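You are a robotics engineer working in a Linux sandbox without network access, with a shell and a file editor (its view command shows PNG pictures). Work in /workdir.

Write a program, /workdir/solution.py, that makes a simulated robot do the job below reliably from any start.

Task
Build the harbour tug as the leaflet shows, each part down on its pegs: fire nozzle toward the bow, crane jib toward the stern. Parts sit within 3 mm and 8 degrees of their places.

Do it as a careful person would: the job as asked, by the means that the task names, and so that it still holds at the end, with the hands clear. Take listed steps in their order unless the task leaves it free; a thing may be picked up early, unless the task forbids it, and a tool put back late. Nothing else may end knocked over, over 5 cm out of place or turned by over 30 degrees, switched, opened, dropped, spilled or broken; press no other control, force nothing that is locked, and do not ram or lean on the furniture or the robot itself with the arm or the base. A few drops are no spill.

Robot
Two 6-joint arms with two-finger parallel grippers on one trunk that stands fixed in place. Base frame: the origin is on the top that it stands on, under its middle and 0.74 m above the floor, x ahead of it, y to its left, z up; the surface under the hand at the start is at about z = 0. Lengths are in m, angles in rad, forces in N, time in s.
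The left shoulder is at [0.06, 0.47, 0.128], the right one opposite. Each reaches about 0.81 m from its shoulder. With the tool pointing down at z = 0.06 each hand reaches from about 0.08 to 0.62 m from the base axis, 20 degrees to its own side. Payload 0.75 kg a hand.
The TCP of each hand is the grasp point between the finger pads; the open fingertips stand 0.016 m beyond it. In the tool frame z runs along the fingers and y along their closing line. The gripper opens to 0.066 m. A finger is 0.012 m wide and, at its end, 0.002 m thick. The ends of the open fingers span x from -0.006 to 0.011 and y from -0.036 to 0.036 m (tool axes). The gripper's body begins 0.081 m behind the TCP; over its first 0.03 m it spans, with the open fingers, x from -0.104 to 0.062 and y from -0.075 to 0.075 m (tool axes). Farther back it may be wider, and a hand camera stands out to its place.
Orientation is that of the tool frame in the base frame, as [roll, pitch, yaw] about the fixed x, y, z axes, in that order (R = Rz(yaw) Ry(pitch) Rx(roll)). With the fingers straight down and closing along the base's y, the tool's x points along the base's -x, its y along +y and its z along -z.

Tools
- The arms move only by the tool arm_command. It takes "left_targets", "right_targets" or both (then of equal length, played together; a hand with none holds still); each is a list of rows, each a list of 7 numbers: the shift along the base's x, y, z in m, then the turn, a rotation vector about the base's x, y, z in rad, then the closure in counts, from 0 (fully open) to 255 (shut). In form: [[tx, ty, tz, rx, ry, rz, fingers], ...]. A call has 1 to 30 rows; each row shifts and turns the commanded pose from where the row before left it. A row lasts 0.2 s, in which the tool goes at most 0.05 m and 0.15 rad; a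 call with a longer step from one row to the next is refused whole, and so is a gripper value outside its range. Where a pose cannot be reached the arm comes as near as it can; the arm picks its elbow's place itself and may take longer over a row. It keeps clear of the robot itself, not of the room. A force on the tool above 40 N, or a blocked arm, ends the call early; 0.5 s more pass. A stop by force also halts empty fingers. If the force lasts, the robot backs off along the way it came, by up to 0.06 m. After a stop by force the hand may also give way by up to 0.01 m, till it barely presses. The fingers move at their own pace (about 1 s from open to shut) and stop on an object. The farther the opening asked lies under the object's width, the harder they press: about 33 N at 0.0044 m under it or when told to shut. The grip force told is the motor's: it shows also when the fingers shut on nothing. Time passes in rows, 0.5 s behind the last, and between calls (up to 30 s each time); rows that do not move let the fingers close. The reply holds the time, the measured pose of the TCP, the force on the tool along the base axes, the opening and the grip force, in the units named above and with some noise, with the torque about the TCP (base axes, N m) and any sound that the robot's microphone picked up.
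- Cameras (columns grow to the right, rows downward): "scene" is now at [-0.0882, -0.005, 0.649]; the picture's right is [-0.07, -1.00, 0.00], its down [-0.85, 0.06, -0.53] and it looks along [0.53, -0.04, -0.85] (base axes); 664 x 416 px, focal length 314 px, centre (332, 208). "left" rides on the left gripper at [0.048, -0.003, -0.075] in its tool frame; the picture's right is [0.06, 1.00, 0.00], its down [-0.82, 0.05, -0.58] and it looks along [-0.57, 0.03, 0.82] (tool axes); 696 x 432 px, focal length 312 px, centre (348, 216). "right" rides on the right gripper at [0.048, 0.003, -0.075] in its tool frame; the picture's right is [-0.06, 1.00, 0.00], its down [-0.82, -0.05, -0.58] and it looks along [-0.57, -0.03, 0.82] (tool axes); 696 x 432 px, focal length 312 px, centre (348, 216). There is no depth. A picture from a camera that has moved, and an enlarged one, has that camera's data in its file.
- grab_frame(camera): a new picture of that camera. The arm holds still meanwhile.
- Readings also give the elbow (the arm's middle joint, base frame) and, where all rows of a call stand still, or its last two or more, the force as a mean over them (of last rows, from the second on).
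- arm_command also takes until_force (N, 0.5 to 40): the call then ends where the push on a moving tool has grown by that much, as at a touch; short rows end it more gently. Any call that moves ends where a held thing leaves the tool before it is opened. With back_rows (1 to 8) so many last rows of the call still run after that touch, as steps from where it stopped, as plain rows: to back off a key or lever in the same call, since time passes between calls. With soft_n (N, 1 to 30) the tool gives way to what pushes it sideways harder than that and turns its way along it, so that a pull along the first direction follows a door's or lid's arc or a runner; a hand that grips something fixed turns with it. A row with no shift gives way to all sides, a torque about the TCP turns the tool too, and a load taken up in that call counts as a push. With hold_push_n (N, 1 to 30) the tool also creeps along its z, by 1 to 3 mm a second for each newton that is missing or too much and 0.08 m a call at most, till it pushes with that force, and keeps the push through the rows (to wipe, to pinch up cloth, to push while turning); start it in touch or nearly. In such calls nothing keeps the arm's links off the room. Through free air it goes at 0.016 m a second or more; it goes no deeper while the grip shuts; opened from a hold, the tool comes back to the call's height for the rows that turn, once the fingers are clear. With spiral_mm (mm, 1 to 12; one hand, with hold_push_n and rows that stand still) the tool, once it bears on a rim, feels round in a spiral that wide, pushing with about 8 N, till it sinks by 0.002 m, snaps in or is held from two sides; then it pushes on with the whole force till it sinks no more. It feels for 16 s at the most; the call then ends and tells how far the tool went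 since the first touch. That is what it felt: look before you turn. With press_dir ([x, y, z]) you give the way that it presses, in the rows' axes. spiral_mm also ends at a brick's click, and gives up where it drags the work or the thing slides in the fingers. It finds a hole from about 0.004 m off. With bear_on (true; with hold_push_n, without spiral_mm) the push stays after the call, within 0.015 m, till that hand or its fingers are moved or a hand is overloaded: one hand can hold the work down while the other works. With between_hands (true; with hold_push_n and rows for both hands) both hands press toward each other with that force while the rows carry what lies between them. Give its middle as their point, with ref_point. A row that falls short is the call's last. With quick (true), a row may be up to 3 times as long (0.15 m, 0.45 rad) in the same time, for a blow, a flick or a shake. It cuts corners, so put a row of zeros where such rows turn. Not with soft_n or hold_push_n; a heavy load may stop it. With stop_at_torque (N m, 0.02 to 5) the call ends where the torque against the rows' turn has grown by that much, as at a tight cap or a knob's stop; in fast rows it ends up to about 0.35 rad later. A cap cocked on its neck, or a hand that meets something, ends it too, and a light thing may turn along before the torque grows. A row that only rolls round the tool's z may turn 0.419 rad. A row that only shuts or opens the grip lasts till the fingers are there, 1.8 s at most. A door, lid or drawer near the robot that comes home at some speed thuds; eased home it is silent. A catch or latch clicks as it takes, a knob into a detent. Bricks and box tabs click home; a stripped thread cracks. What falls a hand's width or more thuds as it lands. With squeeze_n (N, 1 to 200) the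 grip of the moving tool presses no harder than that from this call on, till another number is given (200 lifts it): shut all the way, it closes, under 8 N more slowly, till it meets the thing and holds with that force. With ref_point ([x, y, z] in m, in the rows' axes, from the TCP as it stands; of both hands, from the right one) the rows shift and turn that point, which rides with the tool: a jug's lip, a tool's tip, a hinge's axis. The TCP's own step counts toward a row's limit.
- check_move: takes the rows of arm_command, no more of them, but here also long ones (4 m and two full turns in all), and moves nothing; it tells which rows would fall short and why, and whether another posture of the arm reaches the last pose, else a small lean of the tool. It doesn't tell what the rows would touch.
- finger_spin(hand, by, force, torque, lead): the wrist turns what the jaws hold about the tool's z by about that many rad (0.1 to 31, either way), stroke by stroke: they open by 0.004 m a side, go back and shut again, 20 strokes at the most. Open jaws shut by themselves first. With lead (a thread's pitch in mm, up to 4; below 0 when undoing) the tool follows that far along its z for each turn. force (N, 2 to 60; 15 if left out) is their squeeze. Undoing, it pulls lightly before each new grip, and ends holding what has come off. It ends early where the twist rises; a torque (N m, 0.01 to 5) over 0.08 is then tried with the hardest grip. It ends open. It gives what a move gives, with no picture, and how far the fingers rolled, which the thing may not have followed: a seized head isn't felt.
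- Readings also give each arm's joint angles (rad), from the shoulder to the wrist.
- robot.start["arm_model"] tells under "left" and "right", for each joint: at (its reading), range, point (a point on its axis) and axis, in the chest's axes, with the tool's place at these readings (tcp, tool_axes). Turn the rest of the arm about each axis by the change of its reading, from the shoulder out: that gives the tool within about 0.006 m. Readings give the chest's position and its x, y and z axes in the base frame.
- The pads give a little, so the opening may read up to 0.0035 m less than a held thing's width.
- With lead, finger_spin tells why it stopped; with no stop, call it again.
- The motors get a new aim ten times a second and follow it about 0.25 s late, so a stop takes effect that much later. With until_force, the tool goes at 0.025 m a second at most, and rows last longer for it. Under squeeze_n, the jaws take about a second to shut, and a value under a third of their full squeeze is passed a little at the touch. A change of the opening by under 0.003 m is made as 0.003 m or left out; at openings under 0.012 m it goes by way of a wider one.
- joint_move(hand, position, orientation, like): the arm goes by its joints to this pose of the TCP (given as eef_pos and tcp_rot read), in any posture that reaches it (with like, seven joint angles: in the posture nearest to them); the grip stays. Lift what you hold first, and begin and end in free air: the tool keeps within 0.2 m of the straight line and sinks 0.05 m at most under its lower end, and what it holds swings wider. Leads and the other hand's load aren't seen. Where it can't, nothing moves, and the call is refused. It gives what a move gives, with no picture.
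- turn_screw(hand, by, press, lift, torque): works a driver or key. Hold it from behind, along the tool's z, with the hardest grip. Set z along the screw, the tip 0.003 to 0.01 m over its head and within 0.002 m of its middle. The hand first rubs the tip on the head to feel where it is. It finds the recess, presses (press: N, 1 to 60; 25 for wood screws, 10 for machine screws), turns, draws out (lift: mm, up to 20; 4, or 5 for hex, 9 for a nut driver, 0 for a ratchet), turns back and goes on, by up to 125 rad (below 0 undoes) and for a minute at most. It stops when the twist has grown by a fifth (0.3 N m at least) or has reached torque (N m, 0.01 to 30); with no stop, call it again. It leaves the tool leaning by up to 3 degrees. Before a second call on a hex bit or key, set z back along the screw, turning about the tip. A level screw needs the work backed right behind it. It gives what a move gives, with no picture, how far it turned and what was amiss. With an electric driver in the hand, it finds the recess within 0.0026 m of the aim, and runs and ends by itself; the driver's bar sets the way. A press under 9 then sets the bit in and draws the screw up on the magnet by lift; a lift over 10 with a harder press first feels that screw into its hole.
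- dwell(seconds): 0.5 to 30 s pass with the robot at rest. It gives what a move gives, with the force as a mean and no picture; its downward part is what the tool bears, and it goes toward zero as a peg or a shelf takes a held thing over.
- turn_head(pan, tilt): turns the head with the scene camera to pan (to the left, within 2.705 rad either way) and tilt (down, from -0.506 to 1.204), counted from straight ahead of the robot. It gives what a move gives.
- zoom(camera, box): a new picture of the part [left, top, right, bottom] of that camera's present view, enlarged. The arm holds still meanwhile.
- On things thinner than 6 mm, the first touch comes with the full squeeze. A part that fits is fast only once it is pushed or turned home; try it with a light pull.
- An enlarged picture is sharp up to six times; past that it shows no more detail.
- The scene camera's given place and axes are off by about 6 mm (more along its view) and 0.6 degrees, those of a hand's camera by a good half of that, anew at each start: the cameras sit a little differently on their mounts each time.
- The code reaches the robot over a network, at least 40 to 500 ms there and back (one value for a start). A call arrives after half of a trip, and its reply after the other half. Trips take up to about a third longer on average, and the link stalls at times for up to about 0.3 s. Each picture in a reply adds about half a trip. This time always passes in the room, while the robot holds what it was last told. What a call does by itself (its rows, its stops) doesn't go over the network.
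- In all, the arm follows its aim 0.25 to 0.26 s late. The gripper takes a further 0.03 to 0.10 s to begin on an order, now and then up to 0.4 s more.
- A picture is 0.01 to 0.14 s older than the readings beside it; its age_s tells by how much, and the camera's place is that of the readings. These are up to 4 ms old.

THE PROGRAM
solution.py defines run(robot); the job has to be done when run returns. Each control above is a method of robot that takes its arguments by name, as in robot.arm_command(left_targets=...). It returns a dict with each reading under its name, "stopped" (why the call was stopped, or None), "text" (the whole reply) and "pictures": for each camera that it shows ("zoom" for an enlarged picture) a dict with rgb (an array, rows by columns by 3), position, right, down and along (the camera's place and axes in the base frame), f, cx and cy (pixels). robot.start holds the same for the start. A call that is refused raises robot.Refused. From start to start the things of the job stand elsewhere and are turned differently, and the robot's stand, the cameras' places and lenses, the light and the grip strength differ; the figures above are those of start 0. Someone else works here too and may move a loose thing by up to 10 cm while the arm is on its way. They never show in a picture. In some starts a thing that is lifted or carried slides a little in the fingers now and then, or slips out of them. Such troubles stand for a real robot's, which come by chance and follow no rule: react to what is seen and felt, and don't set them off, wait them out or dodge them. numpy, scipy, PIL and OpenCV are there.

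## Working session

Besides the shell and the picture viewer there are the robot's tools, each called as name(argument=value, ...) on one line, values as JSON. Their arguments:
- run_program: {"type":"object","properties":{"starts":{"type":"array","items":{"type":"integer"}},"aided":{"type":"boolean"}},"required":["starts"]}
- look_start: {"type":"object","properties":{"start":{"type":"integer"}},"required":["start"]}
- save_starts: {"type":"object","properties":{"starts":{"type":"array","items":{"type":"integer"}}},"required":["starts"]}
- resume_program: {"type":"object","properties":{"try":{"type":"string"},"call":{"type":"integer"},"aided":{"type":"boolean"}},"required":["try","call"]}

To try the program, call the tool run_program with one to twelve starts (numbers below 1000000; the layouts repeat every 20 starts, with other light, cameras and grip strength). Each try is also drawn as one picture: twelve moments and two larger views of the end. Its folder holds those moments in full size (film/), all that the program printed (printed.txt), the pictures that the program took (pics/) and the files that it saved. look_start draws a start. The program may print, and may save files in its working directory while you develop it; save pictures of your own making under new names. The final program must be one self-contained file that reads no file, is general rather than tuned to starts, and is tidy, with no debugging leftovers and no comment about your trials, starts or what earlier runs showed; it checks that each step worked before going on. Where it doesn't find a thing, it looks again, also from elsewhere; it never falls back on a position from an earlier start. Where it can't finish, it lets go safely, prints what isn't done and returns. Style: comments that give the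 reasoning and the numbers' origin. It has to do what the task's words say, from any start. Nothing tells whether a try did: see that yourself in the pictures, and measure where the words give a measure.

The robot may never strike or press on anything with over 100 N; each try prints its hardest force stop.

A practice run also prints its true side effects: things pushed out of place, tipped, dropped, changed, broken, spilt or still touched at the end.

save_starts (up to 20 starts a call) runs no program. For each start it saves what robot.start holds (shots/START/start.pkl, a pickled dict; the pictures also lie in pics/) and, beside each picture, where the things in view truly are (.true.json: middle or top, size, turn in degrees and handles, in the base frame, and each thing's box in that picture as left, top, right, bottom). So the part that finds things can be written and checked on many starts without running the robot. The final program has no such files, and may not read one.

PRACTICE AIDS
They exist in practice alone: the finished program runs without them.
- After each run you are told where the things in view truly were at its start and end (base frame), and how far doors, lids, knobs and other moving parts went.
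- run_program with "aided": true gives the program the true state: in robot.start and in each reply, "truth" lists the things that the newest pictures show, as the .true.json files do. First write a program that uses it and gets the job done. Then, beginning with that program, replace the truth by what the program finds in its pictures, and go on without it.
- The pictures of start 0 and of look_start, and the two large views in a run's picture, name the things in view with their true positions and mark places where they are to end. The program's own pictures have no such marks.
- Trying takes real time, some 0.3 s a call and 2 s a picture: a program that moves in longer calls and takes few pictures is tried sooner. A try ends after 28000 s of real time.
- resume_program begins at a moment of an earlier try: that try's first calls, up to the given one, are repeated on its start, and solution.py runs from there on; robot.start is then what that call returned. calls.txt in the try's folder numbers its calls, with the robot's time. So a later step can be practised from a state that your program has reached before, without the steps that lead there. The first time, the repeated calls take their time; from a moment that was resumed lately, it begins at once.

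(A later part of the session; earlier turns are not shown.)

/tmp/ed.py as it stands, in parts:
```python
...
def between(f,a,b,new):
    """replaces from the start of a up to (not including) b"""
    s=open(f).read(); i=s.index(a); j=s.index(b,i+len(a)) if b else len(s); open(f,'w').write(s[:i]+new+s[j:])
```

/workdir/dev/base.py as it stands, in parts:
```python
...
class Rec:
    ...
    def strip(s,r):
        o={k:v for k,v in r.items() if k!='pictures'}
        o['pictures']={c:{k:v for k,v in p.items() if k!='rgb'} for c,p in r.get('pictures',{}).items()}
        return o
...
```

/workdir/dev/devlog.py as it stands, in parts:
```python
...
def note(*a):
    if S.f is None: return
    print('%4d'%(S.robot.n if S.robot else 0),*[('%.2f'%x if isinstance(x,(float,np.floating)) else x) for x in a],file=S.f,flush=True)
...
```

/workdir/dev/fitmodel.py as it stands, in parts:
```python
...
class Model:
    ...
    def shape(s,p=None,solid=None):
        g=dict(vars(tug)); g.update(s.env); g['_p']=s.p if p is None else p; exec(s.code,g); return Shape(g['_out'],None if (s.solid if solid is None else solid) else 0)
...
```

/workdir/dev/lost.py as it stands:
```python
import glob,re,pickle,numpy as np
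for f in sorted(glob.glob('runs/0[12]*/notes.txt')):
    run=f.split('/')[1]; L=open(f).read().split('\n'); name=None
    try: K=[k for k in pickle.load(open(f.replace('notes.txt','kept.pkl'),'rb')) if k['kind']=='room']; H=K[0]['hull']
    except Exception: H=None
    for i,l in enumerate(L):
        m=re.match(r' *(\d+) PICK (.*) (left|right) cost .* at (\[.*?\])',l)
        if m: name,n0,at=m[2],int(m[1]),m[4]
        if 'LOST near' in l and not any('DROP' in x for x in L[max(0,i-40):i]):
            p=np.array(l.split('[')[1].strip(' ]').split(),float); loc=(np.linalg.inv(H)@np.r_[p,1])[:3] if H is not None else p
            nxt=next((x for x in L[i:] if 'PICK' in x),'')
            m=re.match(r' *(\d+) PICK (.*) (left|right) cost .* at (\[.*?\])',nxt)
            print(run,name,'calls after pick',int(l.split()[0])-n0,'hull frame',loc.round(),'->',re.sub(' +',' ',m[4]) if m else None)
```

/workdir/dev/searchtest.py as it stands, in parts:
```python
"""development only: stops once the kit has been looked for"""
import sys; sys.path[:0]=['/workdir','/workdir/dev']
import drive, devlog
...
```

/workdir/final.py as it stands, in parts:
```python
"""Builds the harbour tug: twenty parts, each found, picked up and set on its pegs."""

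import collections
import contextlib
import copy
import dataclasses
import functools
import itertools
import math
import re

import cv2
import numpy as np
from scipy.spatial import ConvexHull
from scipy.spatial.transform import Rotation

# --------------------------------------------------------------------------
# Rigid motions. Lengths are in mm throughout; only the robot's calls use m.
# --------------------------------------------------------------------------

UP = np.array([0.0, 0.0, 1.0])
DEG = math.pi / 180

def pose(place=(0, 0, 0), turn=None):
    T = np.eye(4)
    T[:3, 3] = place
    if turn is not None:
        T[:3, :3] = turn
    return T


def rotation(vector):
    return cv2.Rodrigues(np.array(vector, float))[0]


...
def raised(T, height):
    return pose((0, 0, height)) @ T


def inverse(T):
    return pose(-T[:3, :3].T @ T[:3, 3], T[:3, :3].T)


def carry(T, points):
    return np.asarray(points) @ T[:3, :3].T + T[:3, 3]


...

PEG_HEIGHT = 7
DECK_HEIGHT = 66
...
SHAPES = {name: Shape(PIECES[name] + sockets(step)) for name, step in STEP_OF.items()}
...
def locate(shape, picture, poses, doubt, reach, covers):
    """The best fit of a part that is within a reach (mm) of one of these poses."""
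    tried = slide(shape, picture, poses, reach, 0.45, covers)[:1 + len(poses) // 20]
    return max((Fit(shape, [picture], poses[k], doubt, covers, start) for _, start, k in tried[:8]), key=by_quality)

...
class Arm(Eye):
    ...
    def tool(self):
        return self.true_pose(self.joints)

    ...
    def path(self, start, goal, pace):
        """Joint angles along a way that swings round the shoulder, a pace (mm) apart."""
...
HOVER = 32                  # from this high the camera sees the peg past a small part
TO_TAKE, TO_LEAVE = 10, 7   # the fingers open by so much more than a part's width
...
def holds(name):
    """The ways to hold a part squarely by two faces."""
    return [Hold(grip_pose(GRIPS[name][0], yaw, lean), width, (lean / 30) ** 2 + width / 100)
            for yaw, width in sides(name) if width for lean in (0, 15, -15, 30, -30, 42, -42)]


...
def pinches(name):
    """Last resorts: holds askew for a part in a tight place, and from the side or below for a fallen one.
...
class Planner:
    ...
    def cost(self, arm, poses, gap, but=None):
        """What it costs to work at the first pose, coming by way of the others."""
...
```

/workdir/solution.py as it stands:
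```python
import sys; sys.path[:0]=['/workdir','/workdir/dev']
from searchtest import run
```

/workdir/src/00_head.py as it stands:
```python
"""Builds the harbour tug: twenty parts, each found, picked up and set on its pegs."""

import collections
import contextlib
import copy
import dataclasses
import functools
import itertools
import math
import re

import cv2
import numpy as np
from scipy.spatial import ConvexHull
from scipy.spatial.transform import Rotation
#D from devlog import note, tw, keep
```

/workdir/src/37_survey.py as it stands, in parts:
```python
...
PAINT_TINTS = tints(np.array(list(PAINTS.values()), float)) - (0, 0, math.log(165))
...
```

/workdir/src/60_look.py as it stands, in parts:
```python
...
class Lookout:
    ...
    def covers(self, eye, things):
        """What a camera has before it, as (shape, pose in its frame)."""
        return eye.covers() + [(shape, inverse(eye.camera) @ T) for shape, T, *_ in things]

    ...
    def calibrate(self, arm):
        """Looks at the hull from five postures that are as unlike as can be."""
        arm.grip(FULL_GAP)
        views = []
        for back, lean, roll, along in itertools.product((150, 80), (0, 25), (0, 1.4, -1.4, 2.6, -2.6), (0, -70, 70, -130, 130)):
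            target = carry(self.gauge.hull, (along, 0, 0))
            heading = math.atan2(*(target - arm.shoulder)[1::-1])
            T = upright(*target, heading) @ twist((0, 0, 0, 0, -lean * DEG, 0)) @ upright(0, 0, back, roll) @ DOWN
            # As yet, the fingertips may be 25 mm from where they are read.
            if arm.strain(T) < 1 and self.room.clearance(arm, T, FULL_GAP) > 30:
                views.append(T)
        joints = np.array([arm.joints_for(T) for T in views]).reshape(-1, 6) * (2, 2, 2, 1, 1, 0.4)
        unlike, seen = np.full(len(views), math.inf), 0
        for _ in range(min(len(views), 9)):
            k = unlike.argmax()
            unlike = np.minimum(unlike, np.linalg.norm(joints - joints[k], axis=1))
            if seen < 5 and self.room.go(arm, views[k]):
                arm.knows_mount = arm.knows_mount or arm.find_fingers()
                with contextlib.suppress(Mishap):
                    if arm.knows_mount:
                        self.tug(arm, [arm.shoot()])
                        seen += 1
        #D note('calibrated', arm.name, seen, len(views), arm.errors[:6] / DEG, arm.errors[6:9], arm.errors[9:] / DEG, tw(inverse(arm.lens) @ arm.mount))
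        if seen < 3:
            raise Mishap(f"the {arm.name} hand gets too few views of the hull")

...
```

```bash
cd /workdir; cat build.sh; awk 'length>120 {print FILENAME":"FNR": "length}' src/*.py | head -60; grep -n '#D' src/*.py | cut -c1-170
```

```text
#!/bin/bash
# tug.py: development build (lines marked #D are switched on); final.py: the same without them
cd /workdir
cat src/*.py | sed -E 's/^( *)#D /\1/' > tug.py
cat src/*.py | grep -vE '^ *#D ' > final.py
src/37_survey.py:30: 123
src/40_arm.py:166: 121
src/55_plan.py:100: 123
src/55_plan.py:116: 121
src/55_plan.py:140: 121
src/60_look.py:37: 146
src/60_look.py:72: 129
src/60_look.py:90: 153
src/60_look.py:154: 146
src/60_look.py:202: 135
src/60_look.py:220: 133
src/60_look.py:226: 165
src/60_look.py:289: 121
src/70_build.py:45: 198
src/70_build.py:251: 228
src/00_head.py:16:#D from devlog import note, tw, keep
src/40_arm.py:240:                #D note('   STOP', self.text)
src/50_room.py:111:                #D note('   route', arm.name, 'grade', best_grade, 'height', height, 'pull', pull)
src/50_room.py:123:            #D note('   no way', arm.name, way is not None, tw(goal))
src/60_look.py:37:            #D note('   tug', eye.name, 'q', fit.quality, 'reach', reach, 'maha', miss @ np.linalg.solve(doubt, miss), tw(inverse(guess) @ fit.T))
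src/60_look.py:58:            #D note('scan hull', np.sort(scores)[-4:], tw(hull))
src/60_look.py:90:        #D note('calibrated', arm.name, seen, len(views), arm.errors[:6] / DEG, arm.errors[6:9], arm.errors[9:] / DEG, tw(inverse(arm.lens) @ arm.mount)
src/60_look.py:108:        #D note('cards', [(round(s, 2), T[:2, 3].round()) for s, T in cards], 'wall', y, score)
src/60_look.py:154:        #D note('survey', [(s.name, s.pose[:2, 3].round().tolist(), round(tilt_of(s.pose) / DEG), round(float(s.quality), 2)) for s in sightings])
src/60_look.py:190:                #D note('next view', arm.name, tw(T), float(unseen @ shown), self.missing())
src/60_look.py:220:        #D note('   part', part.name, 'q', fit.quality, tw(inverse(part.pose) @ arm.camera @ fit.T), 'z', (arm.camera @ fit.T)[2, 3])
src/60_look.py:226:                #D note('    stance', round(tilt_of(stance) / DEG), sighting.quality, sighting.paint, sighting.quality > self.SURE, other.quality, tw(s
src/60_look.py:237:                #D note('    other', other.name, 'q', fit.quality, tw(inverse(other.pose) @ arm.camera @ fit.T))
src/60_look.py:254:        #D note('   load q', fit.quality, tw(inverse(PADS) @ arm.mount @ fit.T @ inverse(held) @ PADS))
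src/60_look.py:266:            #D note('   load q', close.quality, tw(inverse(PADS) @ arm.mount @ close.T @ inverse(held) @ PADS))
src/60_look.py:281:            #D note('   support q', fit.quality, fit.length, tw(inverse(support) @ arm.camera @ fit.T))
src/70_build.py:45:        #D note('PICK', step.name, arm.name, 'cost', pick.cost, 'direct', pick.direct, 'width', hold.width, 'lean', tilt_of(hold.tool @ DOWN) / DEG, 'a
src/70_build.py:73:            #D note('   pick miss', (arm.tool - T)[:3, 3])
src/70_build.py:79:        #D note('   grip gap', arm.gap, 'of', hold.width, tw(inverse(T) @ arm.tool))
src/70_build.py:100:            #D note('SET DOWN', name, tw(T @ arm.load.pose))
src/70_build.py:112:        #D note('   down at', tw(place))
src/70_build.py:135:            #D note('   aim moved', tw(inverse(T) @ seat @ inverse(arm.load.pose)), 'q', arm.joints_for(T))
src/70_build.py:174:                #D note('   stage', height, tw(inverse(raised(seat, height)) @ arm.tool @ arm.load.pose))
src/70_build.py:179:                #D note('   pushed', depth, tw(inverse(seat) @ arm.tool @ arm.load.pose))
src/70_build.py:185:                #D note('   seen', tw(inverse(seat) @ arm.tool @ arm.load.pose))
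src/70_build.py:199:        #D note('CHECK', step.name, 'q', fit.quality, tw(off))
src/70_build.py:216:                    #D note('LOST near', self.lost_near)
src/70_build.py:238:                #D note('MISHAP', mishap)
src/70_build.py:251:                  #D (lambda: keep('room', hull=self.gauge.hull, cards=self.room.cards, wall=self.room.wall, loose=[(p.name, p.pose) for p in self.roo
```

```bash
cd /workdir; for f in $(awk 'length>120 && !/#D/ {print FILENAME":"FNR}' src/*.py); do n=${f#*:}; echo "$f"; sed -n "${n}p" ${f%:*}; done; cat src/20_paint.py; cat dev/ed.py
```

```text
src/37_survey.py:30
    paints = PAINT_TINTS[shape.paints[face]] - np.outer(1 - np.abs(shape.normals[face] @ (camera @ T)[2, :3]), (0, 0, 0.4))
src/40_arm.py:166
            T[:3, 3] = self.shoulder + (radius * math.cos(angle), radius * math.sin(angle), a[2] + share * (b[2] - a[2]))
src/55_plan.py:100
        found = [(self.cost(arm, [raised(seat @ turn @ tool, h) for h in (2, 15, HOVER)], width + TO_LEAVE - 2, but), turn)
src/55_plan.py:116
        ways += [(relay + hold.cost, arm, hold, False) for hold in holds(name) + pinches(name) for arm in self.room.arms]
src/55_plan.py:140
        stance, lying = (pose(turn=rotation(-angle * tool[:3, 1])) for angle in (tilt, math.copysign(math.pi / 2, tilt)))
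src/60_look.py:72
        for back, lean, roll, along in itertools.product((150, 80), (0, 25), (0, 1.4, -1.4, 2.6, -2.6), (0, -70, 70, -130, 130)):
src/60_look.py:202
        for arm, heading, reach, roll in itertools.product(self.room.arms, range(-125, 126, 25), (200, 340, 480), (0, 1.4, -1.4, 2.8)):
src/60_look.py:289
        return locate(SHAPES[name], picture, [inverse(eye.camera) @ T], doubt, 1.5, self.covers(eye, [*others, *things]))

# The colour of each paint on a face that looks up, where the mat and the
# table together have a brightness of 155.
PAINTS = {
    "yellow": (150, 118, 38), "orange": (208, 102, 42), "red": (165, 42, 38), "blue": (48, 76, 118),
    "brown": (138, 96, 60), "tan": (172, 150, 105), "white": (210, 206, 200), "grey": (128, 130, 131),
    "black": (54, 55, 54), "peg": (163, 163, 165), "roofing": (153, 156, 153), "glass": (35, 55, 65)}
PAINT_INDEX = {name: k for k, name in enumerate(PAINTS)}
import re
def sub(f,a,b,n=1):
    s=open(f).read(); assert s.count(a)>=1,(f,a); assert n!=1 or s.count(a)==1,(f,a,s.count(a)); open(f,'w').write(s.replace(a,b))
def between(f,a,b,new):
    """replaces from the start of a up to (not including) b"""
    s=open(f).read(); i=s.index(a); j=s.index(b,i+len(a)) if b else len(s); open(f,'w').write(s[:i]+new+s[j:])
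```

```bash
cd /workdir; grep -l Traceback runs/02*/notes.txt; cp -r src old024_src; cat > /tmp/e.py <<'EOF'
import sys; sys.path[:0]=['/workdir/dev']; from ed import *
sub('src/37_survey.py','''    paints = PAINT_TINTS[shape.paints[face]] - np.outer(1 - np.abs(shape.normals[face] @ (camera @ T)[2, :3]), (0, 0, 0.4))
''','''    steep = 1 - np.abs(shape.normals[face] @ (camera @ T)[2, :3])
    paints = PAINT_TINTS[shape.paints[face]] - np.outer(steep, (0, 0, 0.4))
''')
sub('src/40_arm.py','''            T[:3, 3] = self.shoulder + (radius * math.cos(angle), radius * math.sin(angle), a[2] + share * (b[2] - a[2]))
''','''            height = (1 - share) * a[2] + share * b[2]
            T[:3, 3] = self.shoulder + (radius * math.cos(angle), radius * math.sin(angle), height)
''')
sub('src/55_plan.py','''        found = [(self.cost(arm, [raised(seat @ turn @ tool, h) for h in (2, 15, HOVER)], width + TO_LEAVE - 2, but), turn)
''','''        gap = width + TO_LEAVE - 2
        found = [(self.cost(arm, [raised(seat @ turn @ tool, h) for h in (2, 15, HOVER)], gap, but), turn)
''')
sub('src/55_plan.py','''        ways += [(relay + hold.cost, arm, hold, False) for hold in holds(name) + pinches(name) for arm in self.room.arms]
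''','''        ways += [(relay + hold.cost, arm, hold, False)
                 for hold in holds(name) + pinches(name) for arm in self.room.arms]
''')
sub('src/55_plan.py','''        stance, lying = (pose(turn=rotation(-angle * tool[:3, 1])) for angle in (tilt, math.copysign(math.pi / 2, tilt)))
        stance, lying = (raised(T, -carry(T, shape.corners)[:, 2].min()) for T in (stance, lying))
''','''        tipped = [pose(turn=rotation(-angle * tool[:3, 1])) for angle in (tilt, math.copysign(math.pi / 2, tilt))]
        stance, lying = (raised(T, -carry(T, shape.corners)[:, 2].min()) for T in tipped)
''')
sub('src/60_look.py','''        views = []
        for back, lean, roll, along in itertools.product((150, 80), (0, 25), (0, 1.4, -1.4, 2.6, -2.6), (0, -70, 70, -130, 130)):
''','''        views, rolls = [], (0, 1.4, -1.4, 2.6, -2.6)
        for back, lean, roll, along in itertools.product((150, 80), (0, 25), rolls, (0, -70, 70, -130, 130)):
''')
sub('src/60_look.py','''        views = []
        for arm, heading, reach, roll in itertools.product(self.room.arms, range(-125, 126, 25), (200, 340, 480), (0, 1.4, -1.4, 2.8)):
''','''        views, headings, rolls = [], range(-125, 126, 25), (0, 1.4, -1.4, 2.8)
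        for arm, heading, reach, roll in itertools.product(self.room.arms, headings, (200, 340, 480), rolls):
''')
sub('src/60_look.py','''        return locate(SHAPES[name], picture, [inverse(eye.camera) @ T], doubt, 1.5, self.covers(eye, [*others, *things]))
''','''        covers = self.covers(eye, [*others, *things])
        return locate(SHAPES[name], picture, [inverse(eye.camera) @ T], doubt, 1.5, covers)
''')
EOF
./py /tmp/e.py; ./build.sh; awk 'length>120' final.py | wc -l; for f in src/*.py; do echo "$f: head=$(head -2 $f | tr '\n' '|' | cut -c1-40) tail=$(tail -2 $f | tr '\n' '|' | rev | cut -c1-30 | rev)"; done; python3 -c "import pycodestyle" 2>&1 | tail -1; ./py dev/lost.py 2>&1 | tail -15
```

```text
0
src/00_head.py: head="""Builds the harbour tug: twenty parts, tail=
src/10_geometry.py: head=# -------------------------------------- tail=
src/20_paint.py: head=|# The colour of each paint on a face th tail=
src/25_kit.py: head=# -------------------------------------- tail=
src/30_vision.py: head=# -------------------------------------- tail=
src/35_fit.py: head=def edge_maps(picture, shrink):|    """F tail=
src/36_scan.py: head=|def grid(xs, ys, z):| tail=
src/37_survey.py: head=|| tail=
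src/40_arm.py: head=# -------------------------------------- tail=
src/45_gauge.py: head=|| tail=
src/50_room.py: head=|# ------------------------------------- tail=
src/55_plan.py: head=|# ------------------------------------- tail=
src/60_look.py: head=|# ------------------------------------- tail=
src/70_build.py: head=|# ------------------------------------- tail=
ModuleNotFoundError: No module named 'pycodestyle'
019_start41 deckhouse calls after pick 7 hull frame [-360.   75.  -13.] -> [386.91 325.68 0.05 0.18 -0.17 127.2 ]
019_start47 deckhouse calls after pick 7 hull frame [-326.   74.  -15.] -> [300.71 367.48 -0.43 0.17 -0.08 -71.95]
020_start48 roof calls after pick 7 hull frame [110. 230. -21.] -> [485.86 -48.21 0.33 -0.22 -0.03 100.44]
022_start41 roof calls after pick 11 hull frame [ 52.  78. 104.] -> [500.01 -98.99 -0.83 -0.08 -0.24 177.25]
022_start43 roof calls after pick 11 hull frame [104.  66.  90.] -> [ 408.53 -343.99 16.44 -156.07 -42.55 7.52]
022_start64 deckhouse calls after pick 12 hull frame [349. -73. 102.] -> [367.2 163.52 1.17 0.66 -0.05 -84.76]
023_start77 wheelhouse calls after pick 10 hull frame [430.  22.  13.] -> [ 285.72 -486.41 -0.21 0.1 -0.09 97.04]
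023_start77 roof calls after pick 11 hull frame [ 46.  41. 103.] -> [485.22 -1.34 25.11 30.29 85.72 -29.29]
023_start91 deck hatch calls after pick 51 hull frame [-263. -220.  -21.] -> [ 75.36 261.24 12.27 -148.98 84.94 6.15]
023_start94 roof calls after pick 11 hull frame [324.  22.  25.] -> [ 341.83 -375.91 -0.16 0.14 -0.08 66.29]bash: rev: command not found
bash: rev: command not found
bash: rev: command not found
bash: rev: command not found
bash: rev: command not found
bash: rev: command not found
bash: rev: command not found
bash: rev: command not found
bash: rev: command not found
bash: rev: command not found
bash: rev: command not found
bash: rev: command not found
bash: rev: command not found
bash: rev: command not found
bash: rev: command not found
bash: rev: command not found
bash: rev: command not found
bash: rev: command not found
bash: rev: command not found
bash: rev: command not found
bash: rev: command not found
bash: rev: command not found
bash: rev: command not found
bash: rev: command not found
bash: rev: command not found
bash: rev: command not found
bash: rev: command not found
bash: rev: command not found
```

```bash
cd /workdir; cat > /tmp/e.py <<'EOF'
import sys,glob; sys.path[:0]=['/workdir/dev']; from ed import *
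# two blank lines between the files' contents
fs=sorted(glob.glob('src/*.py'))
for f in fs:
    s=open(f).read().strip('\n')
    open(f,'w').write(s+('\n' if f==fs[-1] else '\n\n\n'))
sub('src/00_head.py','''"""Builds the harbour tug: twenty parts, each found, picked up and set on its pegs."""''',
'''"""Builds the harbour tug: twenty parts, each found, picked up and set on its pegs.

A socket finds its peg from about 1.5 mm off, while the arms' readings are off
by millimetres and degrees. So everything is measured by fitting the kit's known
shapes to the edges in pictures:

1. The head finds the hull, and each hand looks at it from several postures,
   which tells how far its joints and its camera read off.
2. The head finds the loose parts; the hands look where it can't see.
3. In the leaflet's order, each part is measured from close by, gripped, and
   measured again in one picture with its pegs. It is pushed home, let go and
   checked. One that can't be set in as it lies is first stood elsewhere.
4. After any mishap the hands are freed and the step starts again from what is
   then seen; a part that was moved or has fallen is looked for anew.
"""''')
sub('src/20_paint.py','# The colour of each paint','''# --------------------------------------------------------------------------
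# The kit, as measured in close-up pictures. Each part's origin is the middle
# of its underside, and its x points to the bow once it is built in.
# --------------------------------------------------------------------------

# The colour of each paint''')
s=open('src/20_paint.py').read(); open('src/20_paint.py','w').write(s.rstrip('\n')+'\n\n')
between('src/25_kit.py','# ------','PEG_HEIGHT = 7','')
EOF
./py /tmp/e.py; ./build.sh; sed -n 1,34p final.py; sed -n 284,312p final.py; grep -n -B3 -A22 'def persist' src/70_build.py
```

```text
"""Builds the harbour tug: twenty parts, each found, picked up and set on its pegs.

A socket finds its peg from about 1.5 mm off, while the arms' readings are off
by millimetres and degrees. So everything is measured by fitting the kit's known
shapes to the edges in pictures:

1. The head finds the hull, and each hand looks at it from several postures,
   which tells how far its joints and its camera read off.
2. The head finds the loose parts; the hands look where it can't see.
3. In the leaflet's order, each part is measured from close by, gripped, and
   measured again in one picture with its pegs. It is pushed home, let go and
   checked. One that can't be set in as it lies is first stood elsewhere.
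4. After any mishap the hands are freed and the step starts again from what is
   then seen; a part that was moved or has fallen is looked for anew.
"""

import collections
import contextlib
import copy
import dataclasses
import functools
import itertools
import math
import re

import cv2
import numpy as np
from scipy.spatial import ConvexHull
from scipy.spatial.transform import Rotation


# --------------------------------------------------------------------------
# Rigid motions. Lengths are in mm throughout; only the robot's calls use m.
# --------------------------------------------------------------------------
        marks = np.arange(step / 2, total[-1], step)
        k = np.searchsorted(total, marks)
        share = 1 - (total[k] - marks) / seen[k]
        edge = edges[k]
        points = self.ends[edge, 0] + share[:, None] * span[k]
        face = np.where(a[edge], *self.sides[edge].T)
        return points, edge, share, face, rim[edge]

    def surface(self, eye, count):
        """About so many points, spread evenly over the faces that the eye sees."""
        q = self.quads
        area = np.linalg.norm(np.cross(q[:, 2] - q[:, 0], q[:, 3] - q[:, 1]), axis=1)
        seen = area * np.sum(unit(eye - self.middles) * self.normals, 1).clip(min=0)
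        total = np.cumsum(seen)
        k = np.arange(count) + 0.5
        face = np.searchsorted(total, k / count * total[-1])
        # The R2 low-discrepancy sequence, kept a little off the faces' borders.
        s, t = (0.1 + 0.8 * (k * c % 1)[:, None] for c in (0.7548777, 0.5698403))
        q = q[face]
        points = (1 - t) * ((1 - s) * q[:, 0] + s * q[:, 1]) + t * ((1 - s) * q[:, 3] + s * q[:, 2])
        return points, face


# --------------------------------------------------------------------------
# The kit, as measured in close-up pictures. Each part's origin is the middle
# of its underside, and its x points to the bow once it is built in.
# --------------------------------------------------------------------------

# The colour of each paint on a face that looks up, where the mat and the
223-                step = next(step for step in LEAFLET if step not in self.room.built)
224-                self.set_down(arm, self.planner.finishes(step))
225-
226:    def persist(self, action, *arguments):
227-        """Repeats an action till it goes through, tidying up after each mishap. Says whether it did."""
228-        impasses = 0
229-        for _ in range(self.TRIES):
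230-            try:
231-                if self.upset:
232-                    self.recover()
233-                self.upset = False
234-                action(*arguments)
235-                return True
236-            except (Mishap, self.refused) as mishap:
237-                #D note('MISHAP', mishap)
238-                print(f"Setback: {mishap}.")
239-                self.upset, impasses = True, impasses + isinstance(mishap, Impasse)
240-                if impasses == 3:
241-                    break
242-        return False
243-
244-    def build(self):
245-        """Gauges both arms on the hull, finds everything else and follows the leaflet."""
246-        look = self.look
247-        stages = [*[(arm.anchor,) for arm in self.arms], (look.find_hull,),
248-                  *[(look.calibrate, arm) for arm in self.arms],
```

```bash
cd /workdir; cat > /tmp/e.py <<'EOF'
import sys,glob; sys.path[:0]=['/workdir/dev']; from ed import *
sub('src/70_build.py','''            except (Mishap, self.refused) as mishap:
                #D note('MISHAP', mishap)
''','''            # The last two come from a fit to a picture that shows nothing of its thing.
            except (Mishap, self.refused, ValueError, IndexError) as mishap:
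                #D note('MISHAP', mishap, '' if isinstance(mishap, (Mishap, self.refused)) else __import__('traceback').format_exc())
''')
EOF
./py /tmp/e.py; ./build.sh; ./py -c "import tug, final; print('ok')"; printf "import sys; sys.path[:0]=['/workdir','/workdir/dev']\nfrom drive import run\n" > solution.py
```

```text
ok
```

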